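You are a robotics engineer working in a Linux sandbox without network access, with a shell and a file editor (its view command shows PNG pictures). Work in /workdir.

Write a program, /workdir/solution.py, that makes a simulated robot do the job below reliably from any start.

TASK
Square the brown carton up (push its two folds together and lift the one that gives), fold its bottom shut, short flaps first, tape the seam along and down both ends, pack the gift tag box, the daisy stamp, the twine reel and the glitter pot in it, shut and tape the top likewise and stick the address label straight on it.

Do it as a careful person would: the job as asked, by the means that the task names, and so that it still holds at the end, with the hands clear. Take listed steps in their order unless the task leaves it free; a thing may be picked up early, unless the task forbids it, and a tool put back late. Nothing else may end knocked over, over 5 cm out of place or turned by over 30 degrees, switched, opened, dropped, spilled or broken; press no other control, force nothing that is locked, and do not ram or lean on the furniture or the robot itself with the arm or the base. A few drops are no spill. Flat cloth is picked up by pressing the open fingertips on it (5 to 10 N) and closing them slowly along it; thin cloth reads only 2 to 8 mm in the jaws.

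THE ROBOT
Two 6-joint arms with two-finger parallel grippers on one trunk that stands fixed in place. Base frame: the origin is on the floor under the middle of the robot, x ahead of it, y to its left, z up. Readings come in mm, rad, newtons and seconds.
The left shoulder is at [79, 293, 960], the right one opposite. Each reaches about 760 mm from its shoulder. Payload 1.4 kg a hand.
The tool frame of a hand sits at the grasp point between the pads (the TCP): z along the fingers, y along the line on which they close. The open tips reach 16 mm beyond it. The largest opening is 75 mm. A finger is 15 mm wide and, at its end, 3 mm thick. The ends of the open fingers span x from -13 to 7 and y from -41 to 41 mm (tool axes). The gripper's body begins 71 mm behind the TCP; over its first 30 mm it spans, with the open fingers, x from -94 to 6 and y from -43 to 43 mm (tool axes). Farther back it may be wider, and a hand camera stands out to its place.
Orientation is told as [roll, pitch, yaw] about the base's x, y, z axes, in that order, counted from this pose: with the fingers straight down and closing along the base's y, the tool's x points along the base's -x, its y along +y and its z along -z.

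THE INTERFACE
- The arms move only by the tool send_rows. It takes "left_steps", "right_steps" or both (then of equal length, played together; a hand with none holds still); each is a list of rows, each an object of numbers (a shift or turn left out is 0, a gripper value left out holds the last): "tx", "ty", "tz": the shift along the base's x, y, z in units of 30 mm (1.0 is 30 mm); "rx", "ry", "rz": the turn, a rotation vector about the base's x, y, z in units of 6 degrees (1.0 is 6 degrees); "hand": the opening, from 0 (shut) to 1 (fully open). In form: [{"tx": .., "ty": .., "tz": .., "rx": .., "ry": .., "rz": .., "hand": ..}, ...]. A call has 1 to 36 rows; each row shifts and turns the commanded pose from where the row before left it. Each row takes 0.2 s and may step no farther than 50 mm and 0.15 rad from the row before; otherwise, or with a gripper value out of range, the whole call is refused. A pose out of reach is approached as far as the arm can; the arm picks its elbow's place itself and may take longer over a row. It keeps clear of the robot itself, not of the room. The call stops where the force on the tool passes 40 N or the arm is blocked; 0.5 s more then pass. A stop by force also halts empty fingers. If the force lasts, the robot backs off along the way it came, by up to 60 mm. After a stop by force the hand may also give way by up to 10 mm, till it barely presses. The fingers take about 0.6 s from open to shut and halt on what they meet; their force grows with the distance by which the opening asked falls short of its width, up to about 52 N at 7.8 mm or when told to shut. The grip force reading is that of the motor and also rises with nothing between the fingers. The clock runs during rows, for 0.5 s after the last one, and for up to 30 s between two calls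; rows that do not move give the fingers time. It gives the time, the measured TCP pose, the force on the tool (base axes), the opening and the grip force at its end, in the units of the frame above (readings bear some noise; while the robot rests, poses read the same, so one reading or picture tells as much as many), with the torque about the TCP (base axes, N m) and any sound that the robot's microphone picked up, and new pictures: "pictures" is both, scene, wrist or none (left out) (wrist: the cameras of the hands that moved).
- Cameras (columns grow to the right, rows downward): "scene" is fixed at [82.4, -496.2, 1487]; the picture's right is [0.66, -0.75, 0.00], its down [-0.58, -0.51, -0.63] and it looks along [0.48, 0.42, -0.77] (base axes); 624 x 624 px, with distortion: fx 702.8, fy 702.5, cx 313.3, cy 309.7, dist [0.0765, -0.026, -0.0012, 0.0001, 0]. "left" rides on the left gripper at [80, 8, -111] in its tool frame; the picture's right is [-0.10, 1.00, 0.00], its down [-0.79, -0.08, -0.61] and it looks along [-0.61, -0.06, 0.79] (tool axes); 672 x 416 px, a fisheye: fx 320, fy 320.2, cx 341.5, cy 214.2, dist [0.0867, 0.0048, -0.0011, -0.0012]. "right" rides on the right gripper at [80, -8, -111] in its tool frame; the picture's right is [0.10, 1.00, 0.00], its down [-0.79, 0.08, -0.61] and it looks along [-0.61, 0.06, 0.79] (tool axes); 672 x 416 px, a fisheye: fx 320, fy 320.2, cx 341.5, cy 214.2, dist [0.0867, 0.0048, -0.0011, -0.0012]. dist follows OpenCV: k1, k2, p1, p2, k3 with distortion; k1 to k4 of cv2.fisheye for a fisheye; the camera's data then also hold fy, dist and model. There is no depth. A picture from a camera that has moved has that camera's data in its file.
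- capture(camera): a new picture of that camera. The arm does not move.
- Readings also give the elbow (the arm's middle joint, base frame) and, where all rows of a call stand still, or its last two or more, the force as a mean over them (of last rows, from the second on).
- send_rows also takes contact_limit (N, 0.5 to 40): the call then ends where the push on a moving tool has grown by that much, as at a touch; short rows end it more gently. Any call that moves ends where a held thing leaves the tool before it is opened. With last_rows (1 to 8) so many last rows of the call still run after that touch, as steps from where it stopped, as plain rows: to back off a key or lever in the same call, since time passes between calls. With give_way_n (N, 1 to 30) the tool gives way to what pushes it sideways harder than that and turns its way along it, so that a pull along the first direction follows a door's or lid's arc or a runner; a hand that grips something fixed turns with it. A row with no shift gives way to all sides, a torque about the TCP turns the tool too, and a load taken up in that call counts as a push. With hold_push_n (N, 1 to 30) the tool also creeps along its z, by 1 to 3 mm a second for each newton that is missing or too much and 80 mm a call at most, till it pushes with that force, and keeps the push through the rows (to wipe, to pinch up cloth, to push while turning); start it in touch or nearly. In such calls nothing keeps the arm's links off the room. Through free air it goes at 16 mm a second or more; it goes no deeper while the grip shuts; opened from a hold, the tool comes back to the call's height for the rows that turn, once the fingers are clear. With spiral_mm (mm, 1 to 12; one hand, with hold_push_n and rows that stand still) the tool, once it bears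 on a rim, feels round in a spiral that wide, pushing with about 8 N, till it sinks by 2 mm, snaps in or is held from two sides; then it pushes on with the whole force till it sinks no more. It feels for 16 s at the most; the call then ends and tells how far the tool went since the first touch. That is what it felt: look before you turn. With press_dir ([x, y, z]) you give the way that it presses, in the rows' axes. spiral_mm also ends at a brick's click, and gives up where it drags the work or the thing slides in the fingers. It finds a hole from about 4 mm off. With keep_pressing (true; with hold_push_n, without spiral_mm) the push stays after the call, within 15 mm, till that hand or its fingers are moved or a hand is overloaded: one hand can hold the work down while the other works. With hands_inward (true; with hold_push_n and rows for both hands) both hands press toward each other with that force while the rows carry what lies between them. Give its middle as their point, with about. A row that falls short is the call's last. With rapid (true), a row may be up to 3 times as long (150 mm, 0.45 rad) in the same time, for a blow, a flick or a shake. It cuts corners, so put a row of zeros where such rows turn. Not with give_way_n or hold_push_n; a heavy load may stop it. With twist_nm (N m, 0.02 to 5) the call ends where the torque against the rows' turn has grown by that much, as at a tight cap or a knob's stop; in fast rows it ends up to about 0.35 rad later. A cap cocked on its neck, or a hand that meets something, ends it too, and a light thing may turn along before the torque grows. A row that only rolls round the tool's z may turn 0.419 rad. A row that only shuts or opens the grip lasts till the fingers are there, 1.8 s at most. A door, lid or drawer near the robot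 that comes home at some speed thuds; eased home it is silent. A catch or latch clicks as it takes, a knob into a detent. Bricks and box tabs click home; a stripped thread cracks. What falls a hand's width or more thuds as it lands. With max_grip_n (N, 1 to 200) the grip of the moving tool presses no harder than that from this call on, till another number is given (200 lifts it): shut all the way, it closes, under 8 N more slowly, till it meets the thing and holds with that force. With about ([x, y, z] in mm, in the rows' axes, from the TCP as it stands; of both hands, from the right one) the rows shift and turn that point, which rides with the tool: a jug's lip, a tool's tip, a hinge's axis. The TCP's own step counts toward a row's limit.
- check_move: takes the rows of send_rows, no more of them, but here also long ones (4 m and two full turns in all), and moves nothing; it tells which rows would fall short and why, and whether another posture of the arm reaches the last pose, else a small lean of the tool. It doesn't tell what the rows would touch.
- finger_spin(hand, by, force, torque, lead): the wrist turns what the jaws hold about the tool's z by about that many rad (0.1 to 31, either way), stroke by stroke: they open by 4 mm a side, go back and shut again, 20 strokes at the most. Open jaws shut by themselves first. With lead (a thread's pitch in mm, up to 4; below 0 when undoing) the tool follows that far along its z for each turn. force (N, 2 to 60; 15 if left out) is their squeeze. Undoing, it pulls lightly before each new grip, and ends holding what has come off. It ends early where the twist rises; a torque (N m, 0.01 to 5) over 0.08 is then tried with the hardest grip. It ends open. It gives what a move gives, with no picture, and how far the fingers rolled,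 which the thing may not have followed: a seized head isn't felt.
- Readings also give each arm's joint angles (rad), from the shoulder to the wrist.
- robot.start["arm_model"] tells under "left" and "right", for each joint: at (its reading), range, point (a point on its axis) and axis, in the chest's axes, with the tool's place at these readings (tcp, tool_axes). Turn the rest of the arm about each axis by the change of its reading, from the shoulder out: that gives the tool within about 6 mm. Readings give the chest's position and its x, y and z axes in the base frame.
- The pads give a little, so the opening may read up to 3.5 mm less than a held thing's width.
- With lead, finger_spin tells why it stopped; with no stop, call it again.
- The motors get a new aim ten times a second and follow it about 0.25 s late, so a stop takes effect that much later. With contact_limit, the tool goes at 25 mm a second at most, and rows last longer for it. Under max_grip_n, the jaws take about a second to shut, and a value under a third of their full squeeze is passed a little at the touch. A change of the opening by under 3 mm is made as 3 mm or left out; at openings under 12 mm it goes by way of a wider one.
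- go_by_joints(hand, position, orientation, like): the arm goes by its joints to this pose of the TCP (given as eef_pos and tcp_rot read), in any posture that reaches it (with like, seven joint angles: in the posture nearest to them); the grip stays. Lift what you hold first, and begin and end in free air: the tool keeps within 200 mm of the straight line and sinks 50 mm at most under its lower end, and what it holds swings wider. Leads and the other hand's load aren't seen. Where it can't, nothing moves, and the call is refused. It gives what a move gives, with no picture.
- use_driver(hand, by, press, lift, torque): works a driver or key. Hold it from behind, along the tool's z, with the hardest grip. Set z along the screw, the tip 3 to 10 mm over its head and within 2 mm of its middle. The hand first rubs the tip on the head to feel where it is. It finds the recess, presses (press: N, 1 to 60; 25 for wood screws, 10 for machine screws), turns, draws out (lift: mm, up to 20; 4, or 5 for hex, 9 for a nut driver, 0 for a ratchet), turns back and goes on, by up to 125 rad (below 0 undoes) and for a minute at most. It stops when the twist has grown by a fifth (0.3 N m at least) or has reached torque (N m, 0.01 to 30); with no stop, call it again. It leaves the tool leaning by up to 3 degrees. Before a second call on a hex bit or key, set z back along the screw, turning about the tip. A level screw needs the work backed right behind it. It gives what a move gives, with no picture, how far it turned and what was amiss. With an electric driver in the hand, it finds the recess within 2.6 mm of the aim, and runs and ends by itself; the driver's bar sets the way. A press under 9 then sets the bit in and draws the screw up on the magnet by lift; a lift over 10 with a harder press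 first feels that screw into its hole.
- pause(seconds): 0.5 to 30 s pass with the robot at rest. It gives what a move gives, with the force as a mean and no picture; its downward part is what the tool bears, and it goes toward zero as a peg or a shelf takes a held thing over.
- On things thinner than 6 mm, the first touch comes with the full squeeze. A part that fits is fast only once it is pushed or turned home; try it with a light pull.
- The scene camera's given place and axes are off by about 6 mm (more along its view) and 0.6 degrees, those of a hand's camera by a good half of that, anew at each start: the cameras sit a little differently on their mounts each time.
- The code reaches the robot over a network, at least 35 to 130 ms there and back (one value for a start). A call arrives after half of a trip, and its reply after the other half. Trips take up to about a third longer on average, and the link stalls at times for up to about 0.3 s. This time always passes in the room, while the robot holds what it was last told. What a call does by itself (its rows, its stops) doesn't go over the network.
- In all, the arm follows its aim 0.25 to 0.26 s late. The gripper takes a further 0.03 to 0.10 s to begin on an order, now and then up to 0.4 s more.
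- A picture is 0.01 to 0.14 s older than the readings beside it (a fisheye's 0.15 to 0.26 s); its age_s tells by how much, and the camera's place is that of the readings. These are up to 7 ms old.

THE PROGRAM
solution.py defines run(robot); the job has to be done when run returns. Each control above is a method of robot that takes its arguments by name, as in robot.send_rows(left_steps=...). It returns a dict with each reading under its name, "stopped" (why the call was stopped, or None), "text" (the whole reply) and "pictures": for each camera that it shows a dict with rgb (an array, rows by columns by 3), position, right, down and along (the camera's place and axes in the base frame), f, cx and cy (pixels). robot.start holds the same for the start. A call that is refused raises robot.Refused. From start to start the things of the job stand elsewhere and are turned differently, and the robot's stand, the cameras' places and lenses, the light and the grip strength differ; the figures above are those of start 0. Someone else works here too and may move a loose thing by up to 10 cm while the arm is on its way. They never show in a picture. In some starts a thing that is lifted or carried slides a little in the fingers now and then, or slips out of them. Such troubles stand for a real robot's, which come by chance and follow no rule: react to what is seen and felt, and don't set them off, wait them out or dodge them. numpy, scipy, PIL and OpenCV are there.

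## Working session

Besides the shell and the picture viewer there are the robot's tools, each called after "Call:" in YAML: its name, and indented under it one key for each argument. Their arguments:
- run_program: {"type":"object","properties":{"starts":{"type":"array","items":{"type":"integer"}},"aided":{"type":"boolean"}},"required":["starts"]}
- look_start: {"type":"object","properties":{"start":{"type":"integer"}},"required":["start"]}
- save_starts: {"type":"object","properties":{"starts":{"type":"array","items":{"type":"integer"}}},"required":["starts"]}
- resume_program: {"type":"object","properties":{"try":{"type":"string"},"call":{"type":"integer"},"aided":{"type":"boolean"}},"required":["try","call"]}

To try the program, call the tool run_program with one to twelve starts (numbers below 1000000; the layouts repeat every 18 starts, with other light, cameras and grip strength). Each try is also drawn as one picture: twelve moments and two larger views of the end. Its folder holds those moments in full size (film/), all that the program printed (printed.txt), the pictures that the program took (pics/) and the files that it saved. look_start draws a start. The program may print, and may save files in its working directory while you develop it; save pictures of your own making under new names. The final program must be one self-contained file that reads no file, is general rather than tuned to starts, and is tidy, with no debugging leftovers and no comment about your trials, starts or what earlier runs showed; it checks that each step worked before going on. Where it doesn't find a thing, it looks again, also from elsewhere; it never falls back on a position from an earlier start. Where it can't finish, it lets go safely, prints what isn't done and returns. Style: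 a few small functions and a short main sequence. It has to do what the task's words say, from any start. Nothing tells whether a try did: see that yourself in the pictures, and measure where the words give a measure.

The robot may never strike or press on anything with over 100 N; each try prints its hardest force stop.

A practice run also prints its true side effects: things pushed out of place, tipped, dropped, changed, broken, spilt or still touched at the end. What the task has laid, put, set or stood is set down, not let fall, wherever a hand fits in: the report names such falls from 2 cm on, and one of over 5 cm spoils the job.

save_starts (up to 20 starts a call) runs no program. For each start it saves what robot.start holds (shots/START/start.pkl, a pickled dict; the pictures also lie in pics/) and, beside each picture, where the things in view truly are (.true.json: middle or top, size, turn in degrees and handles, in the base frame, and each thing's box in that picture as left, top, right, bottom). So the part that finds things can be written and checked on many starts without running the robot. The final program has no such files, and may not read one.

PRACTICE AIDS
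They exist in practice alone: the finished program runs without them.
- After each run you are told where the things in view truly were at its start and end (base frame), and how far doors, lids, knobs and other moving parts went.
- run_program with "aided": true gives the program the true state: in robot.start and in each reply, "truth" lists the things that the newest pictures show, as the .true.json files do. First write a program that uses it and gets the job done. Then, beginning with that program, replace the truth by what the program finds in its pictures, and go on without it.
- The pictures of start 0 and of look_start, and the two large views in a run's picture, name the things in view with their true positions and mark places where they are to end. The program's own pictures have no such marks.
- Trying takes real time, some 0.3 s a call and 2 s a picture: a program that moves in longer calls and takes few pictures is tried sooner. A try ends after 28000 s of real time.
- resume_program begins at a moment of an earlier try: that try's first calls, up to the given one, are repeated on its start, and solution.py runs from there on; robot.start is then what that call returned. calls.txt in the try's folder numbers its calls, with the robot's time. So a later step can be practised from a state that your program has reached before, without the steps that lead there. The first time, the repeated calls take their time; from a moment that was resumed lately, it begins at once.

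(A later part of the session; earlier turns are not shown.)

```bash
cd /workdir; cat src/f_a_model.py src/f_c_fold.py
```

```text
# ---------------------------------------------------------------- the carton

HALF = vec(78.5, 108.5, 51)
BOARD, FLAP, SLOT, TOP = 3.5, 76.0, 6.0, 53.0
FLAT, OPENED = -86.5, -48.5
UNSQUARED = (FLAT, -77, -67, -57.5, OPENED, -40)
PANELS = list(itertools.product(("short", "long"), (1, -1)))


class Carton:
    """The opened carton. Its frame sits in the middle: x across the seam, y along it, z to the end that is worked on."""

    def __init__(self, T, shear=0.0, folds=None):
        self.T, self.shear = T, shear
        self.folds = folds or {(kind, side, end): 0.0 for kind, side in PANELS for end in (1, -1)}

    def moved(self, T=None, shear=None):
        return Carton(self.T if T is None else T, self.shear if shear is None else shear, dict(self.folds))

    def stands(self):
        return abs(self.T[2, 2]) > 0.5

    def is_tube(self):
        return max(self.folds.values()) < 20

    def wall(self, kind, side):
        """A wall's frame: x along it, y out of its outer face, z to the end that is worked on."""
        slant = turn(Z, self.shear)
        if kind == "short":
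            return self.T @ pose(side * (HALF[1] - BOARD / 2) * Y, slant @ turn(Z, 90 - 90 * side))
        return self.T @ pose(slant @ X * side * (HALF[0] - BOARD / 2), turn(Z, -90 * side))

    def flap(self, kind, side, angle=None, end=1):
        """A flap's frame: x along its crease, y out of its outer face, z to its free edge."""
        crease = pose((HALF[2] - 4 * (kind == "short")) * Z, turn(X, self.folds[kind, side, end] if angle is None else angle))
        return self.wall(kind, side) @ pose(R=turn(Y, 90 - 90 * end)) @ crease

    def blocks(self, but=()):
        parts = []
        for kind, side in PANELS:
            wall = vec(HALF[0], BOARD / 2, HALF[2] - 4) if kind == "short" else vec(HALF[1], BOARD / 2, HALF[2])
            parts.append(block(self.wall(kind, side), -wall, wall))
            parts += [block(self.flap(kind, side, end=end), (SLOT - wall[0], -BOARD / 2, 0), (wall[0] - SLOT, BOARD / 2, FLAP))
                      for end in (1, -1) if (kind, side, end) not in but]
        return parts


def lying(front, shear):
    """The carton on its side, given the place of the wall that lies on the mat."""
    return Carton(front @ pose(BOARD / 2 * Z, turn(Y, -90)) @ pose(turn(Z, shear) @ X * (HALF[0] - BOARD / 2)), shear)


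def underside(carton):
    """The place of the wall on which a lying carton rests."""
    return carton.T @ inv(lying(np.eye(4), carton.shear).T)


# ---------------------------------------------------------------- working the carton

def drag_flat(rig, goal):
    """Presses a hand on each half of the flat carton and draws it to a place."""
    fronts, plans, others = slide(underside(rig.carton), goal, (0, 0, 0.25, 0.5, 0.75, 1)), {}, []
    for arm in rig.arms:
        points = vec(*[[(x, -75 - arm.sign * y, z) for z in (50, 11, 11, 11, 11, 11)] for x, y in ((0, 105), (-40, 105), (-40, 65))])
        paths = (fronts @ touch(points[:, None], Z, STEEP[:, None])[0]).reshape(-1, 6, 4, 4)
        plans[arm] = rig.choose(arm, paths, others, 0, 2 * weakness(arm, paths[:, 1], 10) + np.repeat((0, 1, 3), len(STEEP)))
        others = [(T, half + 15) for T, half in arm_blocks(arm, plans[arm], 0)]
    rig.grip({arm: 0 for arm in rig.arms})
    approach(rig, plans)
    rig.move({arm: plan[1] for arm, plan in plans.items()}, speed=10)
    pulls = {arm: 2.5 * unit((plan[-1] - plan[1])[:3, 3] + 0.1 * Z) for arm, plan in plans.items()}
    rig.work({arm: [(T, share * pulls[arm] - 7 * Z) for T, share in zip(plan[1:], (0, 1, 1, 1, 1))] for arm, plan in plans.items()}, most=5, across=True)
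    rig.go({arm: [(arm.now(), -7 * Z), arm.now(), pose(45 * Z) @ arm.now()] for arm in rig.arms}, speed=15)
    rig.carton.T = lying(goal, rig.carton.shear).T
    rig.rest(*rig.arms)


def plan_opening(rig, angles):
    """The ways of a hand at each fold as the carton opens by these angles, and the places of the wall that stays on the mat."""
    (left, right), front = rig.arms, underside(rig.carton)
    widest = np.maximum.accumulate(angles)
    late, ups = np.interp(widest, (55, 97), (0, 1)), np.interp(widest[3:], (35, 62), (0, 26))
    fronts = front @ pose(late[:, None] * (np.clip(410 - front[0, 3], 0, 35), -60, 0))
    folds = (fronts @ pose((0, -105, BOARD), turn(X, -angles)) @ pose(-153.5 * Y))[:, :3, 3]
    # Where the fold juts out over the table's edge, the fingers push it with their roots: so the wrist gives less.
    deep = 50 * (apply(inv(rig.mat), folds[0])[0] < TABLE_EDGE - 20)
    right.point = TIP - deep * Z
    tips = folds - np.r_[16, 14, np.full(11, 8), 20, 35][:, None] * front[:3, 1] + np.r_[45, np.interp(angles[1:], (2, 60), (-6, -10))][:, None] * Z
    leans, yaws, more, overs = vec(*itertools.product(range(-20, 61, 5), range(-30, 31, 10), (0, 15), (10, 18))).T[..., None]
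    paths = tip_at(tips, front[:3, :3] @ turn(Y, -leans - more * late) @ turn(X, -overs) @ facing(-Z, Y) @ turn(Z, yaws)) @ pose(deep * (1 - late)[:, None] * Z)
    costs = (np.abs(leans) + np.abs(yaws) + more + 2 * overs)[:, 0] / 5 + 2 * weakness(right, paths[:, 4], 25, front[:3, 1])
    plans = {right: rig.choose(right, paths, [], 0, costs)}
    stops = vec([0, 122, 55], [0, 117, 4], [0, 110, 0], *[[0, 106 - up / slope, up] for up, slope in zip(ups, np.tan(np.radians(widest[3:])))])
    leans, unders, yaws = vec(*itertools.product(range(5, 51, 5), range(15, 41, 5), range(-40, 41, 10))).T[..., None]
    axes = turn(X, -18 * late) @ turn(Y, -leans) @ turn(X, -unders) @ facing(-Z, -X) @ turn(Z, yaws)
    paths = tip_at((fronts @ pose(stops))[:, :3, 3], front[:3, :3] @ axes)
    # The fingertip's low corner should lead, and meet the fold at the height of its crease.
    leads, heights = 15 * axes[:, 0, 1, 0] * np.sign(axes[:, 0, 2, 0]), 6 * np.abs(axes[:, 0, 2, 1])
    costs = np.abs(leans - 15)[:, 0] / 5 + 4 * np.abs(heights - 3.2) + 2 * np.abs(leads - 3.5) + 2 * weakness(left, paths[:, 4], 22, front[:3, 1])
    merit, mark, path = best(left, paths, rig.fixtures(*lying(fronts, angles - 90).blocks()), 0, costs)
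    plans[left] = rig.adopt(left, merit, min(mark, np.interp(merit - mark, (70, 90), (-1.4, 0.2)) if mark > 0 else mark - 1.4), path)
    return plans, fronts


def open_up(rig):
    """Pushes the two folds of the flat carton together and raises the one that gives."""
    flat = rig.carton.shear < -80
    angles = np.maximum(vec(2, 2, 2, 3, 5, 12, 24, 35, 48, 62, 78, 97, 70, 45, 25), 0 if flat else rig.carton.shear + 90)
    (left, right), (plans, fronts) = rig.arms, plan_opening(rig, angles)
    inward = fronts[0, :3, 1]
    most = min(arm.strength(arm.joints(plans[arm][4])[0], inward) + 4 * (arm is left) for arm in rig.arms)
    note("strength", *[arm.strength(arm.joints(plans[arm][4])[0], inward).round() for arm in rig.arms], *[(fronts[0, :3, :3].T @ plans[arm][4][:3, :3])[1, k] for arm, k in ((left, 0), (right, 2))])
    rig.adopt(right, 0, (most - 21) / 4, None)
    pushes = np.minimum(vec(0, 0, 4, 14, 25, 25, 21, 12, 6, 3, 2, 2, 0, 0, 0), most if flat else 8)[:, None]
    presses = np.r_[0, 0, np.full(6, 7), np.zeros(7)][:, None]
    forces = {right: pushes * (fronts[0, :3, :3] @ turn(X, -angles / 3) @ Y), left: -(0.9 * pushes + 1) * inward - presses * Z}

    def advance(steps, speed):
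        rig.go({arm: list(zip(plans[arm][steps], forces[arm][steps])) for arm in rig.arms}, speed)
        brief(rig, "open", left.force, right.force, "%.1f" % np.linalg.norm(apply(left.now(), TIP) - apply(right.now(), right.point)))
        return np.linalg.norm(apply(left.now(), TIP) - apply(right.now(), right.point))

    rig.grip({left: 0, right: 0})
    approach(rig, plans, None)
    rig.move({arm: pose(10 * Z) @ plans[arm][1] for arm in rig.arms}, speed=15)
    rig.move({arm: plans[arm][1] for arm in rig.arms}, speed=3, within=1.5)
    rig.go({left: [(plans[left][2], -7 * Z)]}, speed=5)
    note("left tip", left.lag()[0])
    plans[left][2:, 2, 3] -= np.clip(left.lag()[0][2], -4, 4)
    advance([2, 3], 4)
    for _ in range(4):
        opened = advance([4] * 15, 4) - advance([5] * 8 + [6], 4) > 4 or not flat
        if opened:
            break
    for steps, speed in (([7, 8], 4), ([9, 10, 11], 6), ([12, 13, 14], 15)) if opened else (([4, 3, 2, 1], 6),):
        advance(steps, speed)
    rig.move({arm: pose(40 * Z - 25 * arm.sign * inward) @ arm.goal for arm in rig.arms})
    right.unload()
    rig.expect(opened, "the carton's folds did not give")
    rig.carton = lying(fronts[-1], OPENED)


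def stand_up(rig, goal):
    """Takes the lying carton by its upper flap, draws its far lower edge to the goal while raising it, and rolls it upright over that edge."""
    carton = rig.carton
    edge = pose((inv(carton.T) @ carton.flap("long", -1, end=-1) @ pose(FLAP * Z * (carton.folds["long", -1, -1] < 45)))[:3, 3])
    tilts, lifts = vec(0, 0, 0, 12, 25, 38, 50, 61, 72, 72, 81, 90, 90, 90), vec(0, 0, 0, 0, 0, 3, 7, 10, 12, 6, 3, 0, 0, 0)
    start = carton.T @ edge @ pose(R=turn(Y, 90))
    end = goal @ pose(R=turn(Z, 180 * (goal[:3, 1] @ start[:3, 1] < 0))) @ edge
    stages = carton.moved(pose(lifts[:, None] * Z) @ slide(start, end, np.minimum(tilts / 72, 1)) @ pose(R=turn(Y, tilts - 90)) @ inv(edge))
    paths, costs = [], []
    for first, last, along, yaw, roll in itertools.product((-15, -25, -35, -45), (-4, 4, 12), (-60, -40, -20, 0), range(-50, 51, 10), (0, 180)):
        flaps = stages.flap("long", 1, np.interp(tilts, (0, 72, 90), (first, -6, last)))
        flaps[:3] = pose(vec([-45, 0, 8], [-10, 0, -0.5 * abs(first)], [0, 0, 0]) @ start[:3, :3].T) @ flaps[:3]
        flaps[-1] = flaps[-1] @ pose((0, 0, 55))
        heights = 35 + max(-first - 25, 0) * (tilts > 0)
        paths.append(flaps @ pose(along * X + heights[:, None] * Z, turn(Y, yaw) @ turn(X, 180) @ turn(Z, roll)))
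        costs.append(abs(first) / 5 + (last + abs(along) / 2 + abs(yaw) / 2) / 12)
    blocks, openings = rig.fixtures(*stages.blocks(but=[("long", 1, 1)])), np.r_[0.8, 0.8, np.zeros(10), 0.6, 0.6]
    arm, plan = rig.either({arm: best(arm, np.array(paths), blocks, openings, np.array(costs)) for arm in rig.arms})
    rig.rest(rig.other(arm))
    pinch(rig, {arm: plan}, 0.8, 3)
    rig.or_else, carton.T = [carton.moved()], goal
    rig.go({arm: plan[3:9]}, speed=12)
    brief(rig, "raised", arm.lag()[0])
    rig.go({arm: [(T, -press * Z) for T, press in zip(plan[9:-1], (0, 1, 3, 4))]}, speed=10)
    brief(rig, "stood", arm.lag()[0])
    release(rig, {arm: plan[-1]}, 0.6)


def pinches(rig, arm, stages, kind, side, things=()):
    """A plan to take an upright flap from above, to keep hold of it through the carton's stages, and to let go."""
    paths, costs = [], []
    middle = 0 if kind == "short" else side * arm.sign * 55
    bends = (0, -7, -14) if np.any(np.greater(stages.shear, 20)) else (0,)
    for bend, height, along, yaw, roll in itertools.product(bends, (52, 62), (-30, -15, 0, 15, 30), range(-60, 61, 10), (0, 180)):
        grips = stages.flap(kind, side, stages.folds[kind, side, 1] + bend * np.clip(stages.shear / 40, 0, 1)) @ pose((middle + along, 0, height), turn(Y, yaw) @ turn(X, 180) @ turn(Z, roll))
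        grips[[0, -1]] = lifted(grips[[0, -1]])
        paths.append(grips)
        costs.append((abs(along) + abs(yaw) / 2 - 2 * bend + height) / 12)
    openings = np.r_[0.5, 0.5, np.zeros(len(grips) - 4), 0.5, 0.5]
    return best(arm, np.array(paths), rig.fixtures(*stages.blocks(but=[(kind, side, 1)]), *things), openings, np.array(costs))


def pinch(rig, plans, opening=0.5, steps=2):
    """Takes hold of flaps as the first poses of each hand's plan tell."""
    rig.grip({arm: opening for arm in plans})
    approach(rig, plans)
    rig.go({arm: plan[1:steps] for arm, plan in plans.items()}, speed=10)
    rig.grip({arm: 0 for arm in plans}, rows=5)
    note("pinched", [arm.width for arm in plans])
    rig.expect(all(1 < arm.width < 8 for arm in plans), "the fingers missed the flap")
    for arm in plans:
        arm.taken_at = arm.goal


def release(rig, goals, opening=0.5):
    """Ends all pushing, opens the hands and takes them to these poses."""
    rig.go({arm: [arm.goal] for arm in goals})
    for arm in goals:
        arm.unload()
    rig.grip({arm: opening for arm in goals})
    rig.move(goals, speed=15, within=6)


def square(rig, spot, past=57):
    """Takes both short flaps, bends the carton so far past square that it stays square, and sets it on the spot."""
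    carton, over = rig.carton, -past * np.sign(rig.carton.shear)
    shears = np.r_[[carton.shear] * 2, np.linspace(carton.shear, over, 7), over / 2, 0, 0, 0]
    places = slide(carton.T @ pose(R=turn(Z, carton.shear / 2)), spot, np.r_[0, 0, 0, 0.4, 0.8, np.ones(8)]) @ pose(R=turn(Z, -shears / 2))
    places[:, 2, 3] += np.r_[0, 0, np.full(9, 10), -3, -3]
    plans, others = {}, []
    for arm in rig.arms:
        plans[arm] = rig.adopt(arm, *pinches(rig, arm, carton.moved(places, shears), "short", -arm.sign, others))
        others = [(T, half + 15) for T, half in arm_blocks(arm, plans[arm], 0.5)]
    pinch(rig, plans)
    rig.go({arm: plan[2:9] for arm, plan in plans.items()}, speed=12)
    rig.go({arm: plan[9:-1] for arm, plan in plans.items()}, speed=12)
    carton.T, carton.shear = spot, 0.0
    release(rig, {arm: plan[-1] for arm, plan in plans.items()})


def hold(rig, arms, flaps, spot):
    """The one of these hands that does it best pinches one of these flaps. Returns it, and its way to draw the carton to the spot."""
    stages = rig.carton.moved(slide(rig.carton.T, spot, (0, 0, 0.25, 0.5, 0.75, 1, 1)))
    arm, plan = rig.either({arm: max([pinches(rig, arm, stages, *flap) for flap in flaps], key=lambda plan: plan[0]) for arm in arms})
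    rig.rest(rig.other(arm))
    pinch(rig, {arm: plan})
    return arm, plan


def shift(rig, spot):
    """Draws the carton to a spot by its upright flaps, in two goes if it has to turn far. While no flap is folded, it takes both hands to keep it square."""
    for goal in slide(rig.carton.T, spot, [1] if within(rig.carton.T, spot, 999, 60) else [0.3, 1]):
        if within(rig.carton.T, goal, 12, 4):
            continue
        if rig.carton.is_tube():
            square(rig, goal, 0)
        else:
            arm, plan = hold(rig, rig.arms, [flap for flap in PANELS if rig.carton.folds[(*flap, 1)] < 20], goal)
            rig.go({arm: plan[2:-1]}, speed=12)
            rig.work({arm: [(plan[-2], np.zeros(3))]}, most=2)
            rig.carton.T = goal
            release(rig, {arm: plan[-1]})
        locate(rig)


def sweep(rig, arm, kind, side, angles, things, radius=58):
    """The best way for shut fingers to come to a flap, to sweep it through these angles and to draw back."""
    frames, options = rig.carton.flap(kind, side, angles), []
    stages = rig.carton.moved()
    stages.folds[kind, side, 1] = angles + 2
    for along in (0, -20, 20) if kind == "short" else (0,):
        points = (frames @ pose(vec([along, 20, radius + 15], *[[along, 2, radius]] * (len(angles) - 2), [along, 22, radius])))[:, :3, 3]
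        poses, slopes = touch(points, frames[:, :3, 1], DOWNWARD[:, None])
        rises = -DOWNWARD[..., 2] @ frames[:, :3, 2].T
        poses[..., :3, 3] += (np.maximum(-slopes, 0) * (FLAP - radius) / np.maximum(rises, 0.3))[..., None] * frames[:, :3, 1]
        costs = abs(along) / 100 + 12 * np.maximum(np.interp(angles, (40, 80), (0.25, 0.1)) - slopes, 0)
        options.append(smoothest(arm, poses, rig.fixtures(*stages.blocks(), *things), 0, costs))
        if options[-1][1] > 2:
            break
    return rig.adopt(arm, *max(options, key=lambda option: option[0]))


def bend(rig, kind, side):
    """Pinches a flap, bends it part of the way down and lets its crease set."""
    carton, first = rig.carton, rig.carton.folds[kind, side, 1]
    last = 56 if kind == "short" else 48
    angles, folded = vec(first, first, 20, 35, last, 0.56 * last, 0.56 * last), carton.moved()
    folded.folds[kind, side, 1] = angles
    places = list(itertools.product(range(-60, 61, 30) if kind == "long" else range(-40, 41, 20), range(-50, 51, 10), [61]))
    places += [(end * along, end * yaw, height) for end, along, yaw, height in itertools.product((1, -1), (92, 100), range(0, 101, 5), (50, 61, 68)) if kind == "long"]
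    grips = np.array([pose((along, 0, height), turn(Y, yaw) @ turn(X, 180) @ turn(Z, roll)) for along, yaw, height in places for roll in (0, 180)])
    paths = carton.flap(kind, side, angles) @ grips[:, None] @ pose(-np.r_[38, np.zeros(5), 38][:, None] * Z)
    blocks = rig.fixtures(*folded.blocks(but=[(kind, side, 1)]))
    costs = np.abs(grips[:, 0, 3]) / 10 * (kind == "short") + np.abs(grips[:, 2, 3] - 61) / 4 + (np.abs(grips[:, 0, 3]) > 95)
    arm, plan = rig.either({arm: best(arm, paths, blocks, np.r_[0.45, 0.45, 0, 0, 0, 0.35, 0.35], costs) for arm in rig.arms})
    rig.rest(rig.other(arm))
    pinch(rig, {arm: plan}, 0.45)
    arm.point = apply(inv(plan[1]) @ carton.flap(kind, side), (0, 0, 0))
    rig.worked_on({(kind, side): angles[-1]})
    rig.go({arm: [(T, -6 * Z) for T in plan[1:5]]}, speed=12)
    rig.wait(6)
    snap(rig, "bent")
    rig.go({arm: [(plan[5], -4 * Z)]}, speed=12)
    release(rig, {arm: plan[-1]}, 0.35)


def fold_down(rig, side):
    """Sweeps a short flap down and lets its crease set, while the other hand holds the carton."""
    carton, arm, other = rig.carton, rig.arms[side < 0], rig.arms[side > 0]
    _, holding = hold(rig, [other], [("short", -side)] if carton.folds["short", -side, 1] < 20 else [("long", 1), ("long", -1)], carton.T)
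    first = carton.folds["short", side, 1]
    angles = np.r_[first, np.linspace(first, 150, int(10 - first // 15)), 112, 90]
    plan = sweep(rig, arm, "short", side, angles, arm_blocks(other))
    rig.grip({arm: 0})
    rig.travel(arm, plan[0], within=2)
    pushes = -carton.flap("short", side, angles)[:, :3, 1] * np.interp(angles - first, (0, 15 + first, 90), (0, 3.5, 4.5))[:, None]
    backing = 2 * carton.wall("short", side)[:3, 1] * (first < 20) - pushes * (1, 1, 0) - 13 * Z
    rig.worked_on({("short", side): 88})
    rig.work({arm: list(zip(plan, pushes))[1:-2], other: [(other.goal, push) for push in backing[1:-2]]}, within=7, helper=other)
    rig.wait(5)
    snap(rig, "folded")
    rig.go({arm: plan[-2:], other: [other.goal] * 2}, speed=12)
    rig.rest(arm)
    release(rig, {other: holding[-1]})


def press_long(rig):
    """Presses both long flaps down together, a hand on each, so that the carton stays where it is, and lets their creases set."""
    carton, paths = rig.carton, {}
    rig.grip({arm: 0 for arm in rig.arms})
    for arm in rig.arms:
        first = carton.folds["long", -arm.sign, 1]
        angles = np.r_[first - 4, np.linspace(first - 2, 90, 5), 70, 52]
        plan = sweep(rig, arm, "long", -arm.sign, angles, [block(carton.T, (0, -400, TOP + 15), (400 * arm.sign, 400, 600))])
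        approach(rig, {arm: plan})
        paths[arm] = list(zip(plan, -carton.flap("long", -arm.sign, angles)[:, :3, 1] * (0.6, 0.6, 1) * vec(0, 0, 3, 6, 8, 10, 0, 0)[:, None]))
    rig.worked_on({("long", 1): 52, ("long", -1): 52})
    rig.work({arm: path[1:-2] for arm, path in paths.items()}, most=3)
    rig.wait(7)
    snap(rig, "pressed")
    flat = all(abs(arm.lag()[0][2]) < 14 for arm in rig.arms)
    rig.go({arm: path[-2:] for arm, path in paths.items()}, speed=12)
    rig.rest(*rig.arms)
    rig.expect(flat, "a long flap did not go down")


def press_top(rig, arm, places, press, things):
    """Presses shut fingertips on the taped top, at one of the places (x, y, cost) where they are clear of these things."""
    points = places[:, None, None] * (1, 1, 0) + (TOP + vec(35, 0))[:, None] * Z
    paths = touch(apply(rig.carton.T, points), Z, STEEP[:, None])[0].reshape(-1, 2, 4, 4)
    plan = rig.choose(arm, paths, things + rig.carton.blocks(), 0, np.repeat(places[:, 2], len(STEEP)) + weakness(arm, paths[:, -1], press))
    rig.grip({arm: 0})
    rig.travel(arm, plan[0], within=2)
    rig.go({arm: [plan[1], (plan[1], -press * Z)]}, speed=10)


def lift_off(rig, arm):
    rig.go({arm: [arm.goal, pose(45 * Z) @ arm.goal]}, speed=15)
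    rig.rest(arm)


def on_bottom(spot):
    return flat_pose(*spot[:2, 3], heading(spot), TABLE + TOP)


def tip_over(rig, spot):
    """Takes the carton between two fingertips and tips it on to its right side. The right hand lets it down and slips out."""
    (left, right), carton = rig.arms, rig.carton
    tilts = vec(0, 0, 0, 0, 10, 20, 30, 40, 50, 60, 70, 76, 82, 87, 90, 90)
    levels = slide(carton.T, spot, np.minimum(tilts / 60, 1))
    frames = levels @ pose(R=turn(Y, -tilts))
    frames[:, 2, 3] = TABLE + (HALF[2] + FLAP) * np.cos(np.radians(tilts)) + HALF[0] * np.sin(np.radians(tilts))
    stages, normals = carton.moved(frames), frames[:, :3, 0]
    outs, squeezes = HALF[0] + np.r_[30, 6, np.zeros(13), 30], np.r_[0, 0, 0, np.full(8, 3.5), 4, 4, 4, 4, 0]
    points = frames[:, :3, 3] + 18 * frames[:, :3, 2]
    tips = points - (outs + 3)[:, None] * normals
    tips[-5:] = (frames[-5:] @ pose((-HALF[0], 0, TOP)))[:, :3, 3] + vec(32, 30, 12, -15, -40)[:, None] * spot[:3, 0]
    tips[-5:, 2] = TABLE + vec(24, 7, 6, 6, 15)
    paths, costs = [], []
    for first, least, yaw, side in itertools.product((10, 20, 30), (8, 13, 18), range(-50, 51, 10), (1, -1)):
        dips = np.interp(tilts, (20, 60, 70, 76, 82), (first, least, least, 22, 32))
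        paths.append(tip_at(tips, levels[:, :3, :3] @ turn(Z, yaw) @ turn(Y, dips) @ facing(X, side * Y)))
        costs.append(abs(yaw) / 15 + first / 20 + least / 2)
    plans = {right: rig.choose(right, np.array(paths), carton.moved(np.concatenate([frames[:9], pose(999 * Z) @ frames[9:]])).blocks(), 0, np.array(costs))}
    poses, slopes = touch(points + outs[:, None] * normals, normals, DOWNWARD[:, None])
    plans[left] = rig.adopt(left, *smoothest(left, poses, rig.fixtures(*stages.blocks()), 0, 10 * np.maximum(0.2 - slopes, 0), 3))
    rig.grip({left: 0, right: 0})
    approach(rig, plans)
    rig.move({arm: plan[1] for arm, plan in plans.items()}, speed=12, within=2)
    forces = {left: -squeezes[:, None] * normals, right: (squeezes * np.interp(tilts, (70, 82), (1, 0)))[:, None] * normals}
    for _ in range(2):
        rig.go({arm: [(plan[3], forces[arm][3])] for arm, plan in plans.items()}, speed=10)
        play = (left.lag()[0] - right.lag()[0]) @ normals[0]
        note("play", play)
        plans[left][2:-1, :3, 3] -= np.clip(play, 0, 8) * normals[2:-1]
    paths = {arm: list(zip(plan, forces[arm])) for arm, plan in plans.items()}
    rig.carton = Carton(frames[-1] @ pose(R=turn(X, 180)), carton.shear, {(kind, side, -end): angle for (kind, side, end), angle in carton.folds.items()})
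    rig.or_else = [carton, rig.carton.moved(on_bottom(spot))]
    rig.work({arm: path[3:11] for arm, path in paths.items()}, within=9, most=4, across=True)
    for k in range(11, len(tilts)):
        rig.go({arm: [path[k]] for arm, path in paths.items()}, speed=10)
        brief(rig, tilts[k], *[arm.lag()[0] for arm in rig.arms])
    rig.rest(right, left)
```

```bash
cd /workdir; cat src/y_job.py src/z_run.py src/f_b_see.py
```

```text
# ---------------------------------------------------------------- the job

def spots(rig, ideal, heading_at, height, outline=box(-78, 78, -108, 108), footing=vec([-70, 0], [0, -102], [0, 102]), count=14, rightmost=-150):
    """Free places for the carton with its footing on the table, unlike each other, those nearest to an ideal place and heading first."""
    places = apply(rig.mat, [(x, y, 0) for x in range(-190, 101, 10) for y in range(rightmost, 201, 10)])
    turns = vec(0, -12, 12, -24, 24)
    poses = pose(places[:, None], turn(Z, vec(*map(heading_at, places))[:, None] + turns)).reshape(-1, 4, 4)
    rim = np.concatenate([np.linspace(a, b, 6, endpoint=False) for a, b in zip(outline, np.roll(outline, 1, 0))])
    rim, feet = (points @ np.swapaxes(poses[:, :3, :2], 1, 2) + poses[:, None, :3, 3] + 15 * Z for points in (rim, footing))
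    free = (apply(inv(rig.mat), feet)[..., 0].min(1) > TABLE_EDGE + 15) & (distances(rim, rig.fixtures(but=["table"])).min(1) > 25)
    costs = (np.linalg.norm(places[:, :2] - ideal, axis=1)[:, None] / 40 + np.abs(turns) / 12).ravel()
    chosen = []
    for T in poses[free][np.argsort(costs[free])]:
        if len(chosen) < count and not any(within(T, other, 35, 10) for other in chosen):
            chosen.append(T)
    return [pose(height * Z) @ T for T in chosen]


def near_arm(rig):
    return min(rig.arms, key=lambda arm: np.linalg.norm(arm.base - apply(rig.mat, -150 * X)))


def squaring_spots(rig):
    return spots(rig, (400, -80), lambda place: np.mean([arm.bearing(place) for arm in rig.arms]) + 20, HALF[2] + FLAP)


def standing_spots(rig):
    return [T @ pose(R=turn(Z, -rig.carton.shear / 3)) for T in squaring_spots(rig)]


def survey(rig):
    """Finds the things of the job, with the arms out of the way."""
    mat = rig.mat
    rig.places = {"table": mat, "room": mat, "trunk": np.eye(4), "leaflet": mat @ pose(160 * X, turn(Y, 42)),
                  "gun": mat @ pose((0, -320, 29)), "feeder": mat @ pose((70, 310, 75)), "tray": mat @ pose((-105, 320, 0))}
    rig.rest(*rig.arms)
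    rig.places["leaflet"] = find_leaflet(rig.look(), mat)
    for name in ("gun", "feeder", "tray", *GOODS):
        rig.places.setdefault(name, rig.places["tray"] @ pose(4 * Z, turn(Z, 90)))
        seek(rig, name)
    rig.places["label"] = rig.places["feeder"]
    rig.carton = lying(mat @ pose((-55, 60, 0)), FLAT)


def seek(rig, name):
    """Finds a thing with the scene camera, or else with a hand's camera from above."""
    if not find(rig, name):
        poses = pose(rig.places[name][:3, 3], DOWNWARD) @ pose((30, 0, -160))
        arm, plan = rig.either({arm: best(arm, poses[:, None], rig.around(arm), 1, 20 * DOWNWARD[:, 2, 2]) for arm in rig.arms})
        rig.travel(arm, plan[0])
        rig.expect(find(rig, name, arm), f"the {name} was not found")
        rig.rest(arm)


def lay_out(rig):
    """Draws the flat carton to a place where the hands can open it, unless it lies in one."""
    def trial(rig, front):
        rig.carton = lying(front, FLAT)
        open_up(rig)
        stand_up(rig, standing_spots(rig)[0])

    others = [T @ pose(75 * Y) for T in spots(rig, (410, -210), lambda _: heading(rig.mat) / 3, 0, box(-112, 112, -166, 166), vec([-30, -35], [-60, 180]), 20)]
    for enough in (0.1, -0.6, -1.4):
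        front = underside(rig.carton)
        goal = rehearsed(rig, [front] + others, trial, enough)
        if within(front, goal, 12, 4):
            break
        drag_flat(rig, goal)
        locate(rig)
        others = [goal]


def erect(rig):
    locate(rig, shears=UNSQUARED)
    if not rig.carton.stands() and rig.carton.shear < -62:
        if rig.carton.shear < -80:
            lay_out(rig)
        open_up(rig)
        locate(rig, shears=UNSQUARED)
        rig.expect(rig.carton.shear > -62, "the carton did not open")


def stand(rig):
    erect(rig)
    if not rig.carton.stands():
        stand_up(rig, rehearsed(rig, standing_spots(rig), stand_up))
        locate(rig, shears=UNSQUARED[1:])
        rig.expect(rig.carton.stands(), "the carton fell back")


def fold_both_shorts(rig):
    """Folds the short flaps that are still up, the far hand's first."""
    for side in (near_arm(rig).sign, -near_arm(rig).sign):
        if rig.carton.folds["short", side, 1] < 20 and not rig.packed:
            bend(rig, "short", side)
            locate(rig)
        if rig.carton.folds["short", side, 1] < 76:
            fold_down(rig, side)
            locate(rig)
            rig.expect(rig.carton.folds["short", side, 1] >= 76, "a short flap sprang back")


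def square_up(rig):
    locate(rig, shears=[rig.carton.shear + more for more in (0, -12, 12)])
    if abs(rig.carton.shear) > 5:
        square(rig, rehearsed(rig, squaring_spots(rig), square))
        locate(rig, shears=range(-24, 17, 8))
        rig.expect(abs(rig.carton.shear) < 5, "the carton did not stay square")


def fold_shorts(rig):
    def trial(rig, spot):
        shift(rig, spot)
        fold_both_shorts(rig)

    locate(rig)
    if abs(rig.carton.shear) > 8 and rig.carton.is_tube():
        square_up(rig)
    arm = near_arm(rig)
    options = spots(rig, (400, -80 * arm.sign), lambda place: arm.bearing(place) - 20 * arm.sign, rig.carton.T[2, 3] - TABLE)
    shift(rig, rehearsed(rig, [rig.carton.T] * within(rig.carton.T, options[0], 80, 30) + options, trial, 0.4))
    fold_both_shorts(rig)


def ready_gun(rig):
    """Moves the lying gun till the hand can take it for work."""
    for _ in range(3):
        if plan_work_grip(rig, rig.places["gun"])[1] < 0:
            swing_gun(rig, *gun_berths(rig))


def fold_both_longs(rig):
    for side in (-1, 1):
        if rig.carton.folds["long", side, 1] < 20:
            bend(rig, "long", side)
            locate(rig)
            rig.expect(rig.carton.folds["long", side, 1] >= 20, "a long flap did not stay bent")
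    press_long(rig)


def run_tape(rig):
    lift_gun(rig)
    tape(rig)
    put_back(rig, rig.right)
    rig.rest(rig.right)


def fold_longs(rig):
    def trial(rig, spot):
        shift(rig, spot)
        ready_gun(rig)
        fold_both_longs(rig)
        run_tape(rig)
        if rig.packed:
            lay_label(rig)

    locate(rig)
    if min(rig.carton.folds["long", side, 1] for side in (1, -1)) < 20:
        shift(rig, rehearsed(rig, spots(rig, (455, -120), lambda place: rig.right.bearing(place) + 27, rig.carton.T[2, 3] - TABLE, count=24, rightmost=-30), trial, 0.8))
    ready_gun(rig)
    fold_both_longs(rig)
    locate(rig)
    rig.expect(min(rig.carton.folds["long", side, 1] for side in (1, -1)) > 40, "a long flap sprang back")


def tape_end(rig):
    ready_gun(rig)
    locate(rig)
    run_tape(rig)
    locate(rig)
    rig.expect(rig.robot is None or tape_shown(rig.look(), rig.carton) > 0.4, "the tape does not cover the seam")


def turn_over(rig):
    def trial(rig, spot):
        tip_over(rig, spot)
        stand_up(rig, on_bottom(spot))

    locate(rig)
    if rig.carton.folds["long", 1, 1] > 45:
        rig.turning_spot = rehearsed(rig, spots(rig, (470, -90), lambda place: rig.right.bearing(place) + 42, 78, box(-60, 135, -108, 108), vec([-55, 0], [0, -102], [0, 102])), trial, 0.5)
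        tip_over(rig, rig.turning_spot)
        locate(rig)
    if not rig.carton.stands():
        stand_up(rig, on_bottom(rig.turning_spot))
        locate(rig)
    rig.expect(rig.carton.stands() and rig.carton.folds["long", 1, 1] < 45, "the carton did not turn over")


def pack_goods(rig):
    def trial(rig, spot):
        shift(rig, spot)
        for name in [name for name in GOODS if name not in rig.packed]:
            pack(rig, near_arm(rig), name)

    arm = near_arm(rig)
    locate(rig)
    if not rig.packed:
        shift(rig, rehearsed(rig, spots(rig, (425, -215 * arm.sign), arm.bearing, TOP), trial, 0.8))
    for name in [name for name in GOODS if name not in rig.packed]:
        locate(rig)
        find(rig, name)
        pack(rig, arm, name)


def return_gun(rig):
    seek(rig, "gun")
    home, offsets = rig.homes["gun"], vec(*itertools.product((0, -15, -28, 15), (0, -15, 15), (0, -10, -18, 10)))
    for _ in range(3):
        if not within(rig.places["gun"], home, 40, 24):
            swing_gun(rig, home @ flat_pose(*offsets.T, 0), np.abs(offsets).sum(1) / 5)
    rig.expect(within(rig.places["gun"], home, 40, 24), "the tape gun is not back in its place")


def stick_label(rig):
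    locate(rig)
    seek(rig, "feeder")
    lay_label(rig)
    locate(rig)
    rig.places["label"] = rig.carton.T @ LABEL_PLACE
    rig.expect(find(rig, "label", reach=60), "the label is not on the carton")
    note("label at", apply(inv(rig.carton.T), rig.places["label"][:3, 3]), heading(inv(rig.carton.T) @ rig.places["label"]))
    smooth_down(rig, rig.places.pop("label"))
    snap(rig, "labelled")


STEPS = [("measure the cameras and arms", calibrate), ("find the things", survey), ("open the carton", erect), ("stand it up", stand),
         ("square it", square_up), ("fold the bottom's short flaps", fold_shorts),
         ("fold the bottom's long flaps", fold_longs), ("tape the bottom", tape_end), ("turn the carton over", turn_over),
         ("pack the goods", pack_goods), ("fold the top's short flaps", fold_shorts), ("fold the top's long flaps", fold_longs),
         ("tape the top", tape_end), ("stick the label on", stick_label), ("put the tape gun back", return_gun)]


def withdraw(rig):
    """Sets down what the hands hold, lets go and takes the arms out of the way."""
    for arm in rig.arms:
        try:
            arm.accept()
            if arm.load and arm.width > 10:
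                put_back(rig, arm)
            elif arm.load:
                rig.places[arm.load] = pose((arm.goal - arm.taken_at)[:3, 3] * (1, 1, 0)) @ arm.taken_at @ inv(arm.grip)
            arm.unload()
            rig.grip({arm: min(arm.width / 75 + 0.3, 1)}, max_grip_n=200)
            if rig.places:
                rig.follow({arm: [lifted(arm.goal)]}, speed=15)
                arm.accept()
                rig.rest(arm)
        except Exception as trouble:
            print(f"The {arm.side} arm could not withdraw: {trouble}.")


def persist(rig, step, tries=5):
    """Does a step, and begins it anew if something goes wrong. Tells whether it was done."""
    for _ in range(tries):
        try:
            step(rig)
            return True
        except Exception as trouble:
            print(f"Trouble: {trouble}.")
            troubled(rig, trouble)
            withdraw(rig)
    return False


def run(robot):
    rig = Rig(robot)
    for k, (_, step) in enumerate(STEPS):
        if not persist(rig, step):
            print("Not done:", ", ".join(words for words, _ in STEPS[k:]) + ".")
            if rig.homes and step is not return_gun:
                persist(rig, return_gun, 1)
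            return
    print("The carton is packed, taped and labelled.")


# ---------------------------------------------------------------- seeing the carton

def hidden(eye, points, blocks):
    """Whether the line from the eye to each point passes through a block."""
    found = np.zeros(len(points), bool)
    for T, half in blocks:
        start = apply(T, eye)
        ends = (np.stack([-half, half])[:, None] - start) / (apply(T, points) - start + 1e-9)
        found |= ends.min(0).max(1) < np.minimum(ends.max(0).min(1), 1)
    return found


def outline(view, blocks):
    """Points on the visible rims of blocks: each one's block, its place in that block, the way out of it, and whether only the room lies beyond."""
    eye, marks = view.T[:3, 3], []
    for k, (T, half) in enumerate(blocks):
        for axis, signs in itertools.product(np.nonzero(half > 10)[0], ((1, 1), (1, -1), (-1, 1), (-1, -1))):
            corner = np.insert(signs, axis, 0)
            if (corner * apply(T, eye) > half).sum() == 1:
                for local in corner * half + np.arange(4 - half[axis], half[axis] - 3, 7)[:, None] * np.eye(3)[axis]:
                    out = unit(np.cross(T[axis, :3], apply(inv(T), local) - eye))
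                    marks.append((k, local, out * np.sign(out @ (corner @ T[:3, :3]))))
    owners, places, outs = map(np.array, zip(*marks))
    points = on_blocks(blocks, owners, places)
    seen = ~hidden(eye, points + 0.3 * outs + 3 * unit(eye - points), blocks)
    return owners[seen], places[seen], outs[seen], ~hidden(eye, 2 * (points + 2.5 * outs) - eye, blocks)[seen]


def on_blocks(blocks, owners, places):
    frames = inv(np.array([T for T, _ in blocks], float))[owners]
    return np.einsum("nij,nj->ni", frames[:, :3, :3], places) + frames[:, :3, 3]


def varied(carton, x):
    """The carton shifted by x[0:2], turned by x[2], sheared by x[3] and with its upper flaps bent by x[4:8]."""
    middle = carton.T[:3, 3]
    slant = (turn(Z, carton.shear + x[3]) - turn(Z, carton.shear)) @ X * (HALF[0] - BOARD / 2)
    other = carton.moved(pose(middle + (*x[:2], 0), turn(Z, x[2])) @ pose(-middle) @ carton.T @ pose(slant), carton.shear + x[3])
    for (kind, side), more in zip(PANELS, x[4:]):
        other.folds[kind, side, 1] += more
    return other


def search_carton(view, carton, reach, turns, shear):
    """The carton with this shear, at that place nearby where its outline lies on edges and parts brown from the rest best."""
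    kind = cv2.blur((2 * tan(view) - 1) * view.clear, (3, 3))
    tones = tones_of(view)
    edges = cv2.blur(np.minimum(np.linalg.norm(cv2.morphologyEx(tones, cv2.MORPH_GRADIENT, np.ones((3, 3))), axis=2) / 0.3, 1), (5, 5)) * view.clear
    shifts = vec(*itertools.product(*[np.arange(-reach, reach + 1, max(reach / 22, 6))] * 2, [0]))
    options = []
    for turned in turns:
        blocks = varied(carton, (0, 0, turned, shear - carton.shear)).blocks()
        owners, places, outs, outer = outline(view, blocks)
        points, outs = on_blocks(blocks, owners, places)[outer][::2] + shifts[:, None], outs[outer][::2]
        scores = (view.sample(kind, points - 5 * outs) - view.sample(kind, points + 5 * outs) + view.sample(edges, points)).mean(1)
        scores -= np.linalg.norm(shifts, axis=1) / 1000 + abs(turned) / 300
        options.append((scores.max(), (*shifts[scores.argmax(), :2], turned, shear - carton.shear)))
    return varied(carton, max(options)[1])


def find_edges(view, tones, carton, reach):
    """For the points of the outline that no arm hides: their blocks, places, ways out, the strongest edge near each, its weight, and which are outer ones."""
    blocks = carton.blocks()
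    owners, places, outs, outer = outline(view, blocks)
    points, across = on_blocks(blocks, owners, places), np.arange(-reach - 1.5, reach + 1.6, 0.5)
    along = unit(np.cross(outs, points - view.T[:3, 3]))[:, None, None] * vec(-3, -1, 1, 3)[:, None]
    patch = points[:, None, None] + outs[:, None, None] * across[:, None, None] + along
    colours = view.sample(tones, patch).mean(2)
    steps = np.linalg.norm(colours[:, 6:] - colours[:, :-6], axis=2)
    top = (steps * (1 - 0.5 * (across[3:-3] / reach) ** 2)).argmax(1)
    weights = np.clip(steps[np.arange(len(top)), top] / 0.3, 0, 1) * (top > 0) * (top < steps.shape[1] - 1)
    seen = view.sample(view.clear, patch).min((1, 2)) > 0.5
    return [part[seen] for part in (owners, places, outs, points + across[3:-3][top, None] * outs, weights, outer)]


def tones_of(view):
    """Brightness and two colour differences, in which an edge counts the same in light and in shade."""
    r, g, b = np.log(cv2.split(cv2.GaussianBlur(view.rgb.astype(np.float32), (0, 0), 0.7) + 12))
    return np.dstack([0.2 * (r + g + b), r - g, (r + g) / 2 - b])


def fit_carton(view, carton):
    """Fits the carton to the edges in a picture. Returns it, and how much of its outline was found and how much was missed."""
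    x, tones = np.zeros(8), tones_of(view)
    spread = vec(20, 20, 10, 4 if carton.stands() else 0.01 + 0.5 * (carton.shear > -80), *[6 if carton.folds[kind, side, 1] < 70 else 0.01 for kind, side in PANELS])
    for reach in (9, 7, 5, 3, 3):
        owners, places, outs, found, weights, outer = find_edges(view, tones, varied(carton, x), reach)

        def misses(x):
            return np.r_[weights * (0.6 + 0.4 * outer) * ((on_blocks(varied(carton, x).blocks(), owners, places) - found) * outs).sum(1), 2 * x / spread]

        fit = least_squares(misses, x, lambda x: np.column_stack([misses(x + 0.2 * e) for e in np.eye(8)]) / 0.2 - misses(x)[:, None] / 0.2,
                            loss="soft_l1", f_scale=0.7, x_scale=spread, max_nfev=6)
        x = fit.x
    good = (np.abs(fit.fun[:-8]) < 1.5 * weights) & (weights > 0.25)
    return varied(carton, x), good[outer].sum(), (~good)[outer].sum()


def flap_angle(view, carton, kind, side):
    """The angle of an upper flap at which the carton's edges show best, or the expected one if that is near it."""
    tones, options = tones_of(view), []
    for angle in range(-12, 136 if kind == "short" else int(carton.folds[kind, side, 1]) + 3, 3):
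        trial = carton.moved()
        trial.folds[kind, side, 1] = angle
        options.append(((find_edges(view, tones, trial, 2.5)[4] - 0.3).sum() - abs(angle - carton.folds[kind, side, 1]) / 15, angle))
    return max(options)[1] if abs(max(options)[1] - carton.folds[kind, side, 1]) > 12 else carton.folds[kind, side, 1]


def tape_shown(view, carton):
    """How much of the shut seams shows tape, less how much of them shows none: 1 for a whole seam."""
    seams = vec(*itertools.product((-10, 10), range(-95, 96, 10), (1, -1)))
    points = apply(carton.T, seams * (1, 1, TOP + 2))
    shown = vec(*[carton.folds["long", 1, end] == 90 for end in seams[:, 2]]) * ~hidden(view.T[:3, 3], points, carton.blocks())
    return 2 * np.mean(shown * view.sample((2 * np.float32(coloured(view, (15, 45), (0.62, 1))) - 1) * view.clear, points[None]))


def sight_carton(view, carton, shears=None, others=(), widths=2):
    """The carton as a picture shows it, sought first where it was and then ever farther, also as one of the others. None, if it does not show well."""
    fits, guesses = [], [(carton, shear) for shear in shears or [carton.shear]]
    guesses += [(other, shear) for other in others for shear in (UNSQUARED if other.shear < -20 else [other.shear])]
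    for reach, turns, doubt in ((18, (-6, 0, 6), 0), (114, range(-36, 37, 6), 25), (220, range(-72, 73, 9), 35))[:widths]:
        fits += [(*fit_carton(view, search_carton(view, guess, reach, turns, shear)), doubt, guess) for guess, shear in guesses if doubt or guess is carton]
        fitted, found, missed, _, guess = max(fits, key=lambda fit: fit[1] - fit[2] - fit[3] - 2 * abs(fit[0].shear - fit[4].shear)
                                              + (75 * tape_shown(view, fit[0]) if others else 0))
        note("  fit", reach, [(round(f[0].shear), *f[1:3]) for f in fits])
        if found > 50 + 4 * missed:
            break
    return guess.moved(fitted.T, fitted.shear) if found > 45 + 1.4 * missed else None


def locate(rig, shears=()):
    """Measures where the carton is, and how the flaps stand that have been worked on. If an arm is in the way, the free hands go aside first."""
    if rig.robot is None:
        return
    for aside in (False, True):
        rig.rest(*[arm for arm in rig.arms if aside and arm.taken_at is None])
        view = rig.look()
        seen = sight_carton(view, rig.carton, shears or [rig.carton.shear + more for more in (0, -15, 15)[:1 + 2 * aside]], rig.or_else, 2 + aside)
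        if seen and (aside or view.sample(view.clear, apply(seen.T, HALF * vec(*itertools.product((-1, 0, 1), repeat=3)))[None]).mean() > 0.6 + 0.2 * bool(rig.unsure)):
            break
    rig.expect(seen, "the carton is not to be seen as it should stand")
    for kind, side in rig.unsure:
        seen.folds[kind, side, 1] = flap_angle(view, seen, kind, side)
    rig.or_else, rig.unsure = [], []
    located(rig, view, seen)
    vars(rig.carton).update(vars(seen))


def glance(rig):
    """Measures the carton without moving an arm, if enough of it shows."""
    view = rig.robot and rig.look()
    seen = view and sight_carton(view, rig.carton)
    if seen:
        located(rig, view, seen)
        vars(rig.carton).update(vars(seen))


def approach(rig, plans, within_mm=2):
    """Takes hands to the first poses of their plans, and makes sure that the carton has not been moved meanwhile."""
    first, *others = plans
    rig.rest(*[arm for arm in others if room_left(first, first.joints(plans[first][0])[0], arm_blocks(arm)) < 25])
    for arm, plan in plans.items():
        rig.travel(arm, plan[0], within=within_mm)
    seen = rig.robot and sight_carton(rig.look(), rig.carton)
    note("approach", seen and gap(seen.T, rig.carton.T))
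    rig.expect(not seen or within(seen.T, rig.carton.T, 12, 6), "the carton was moved")
```

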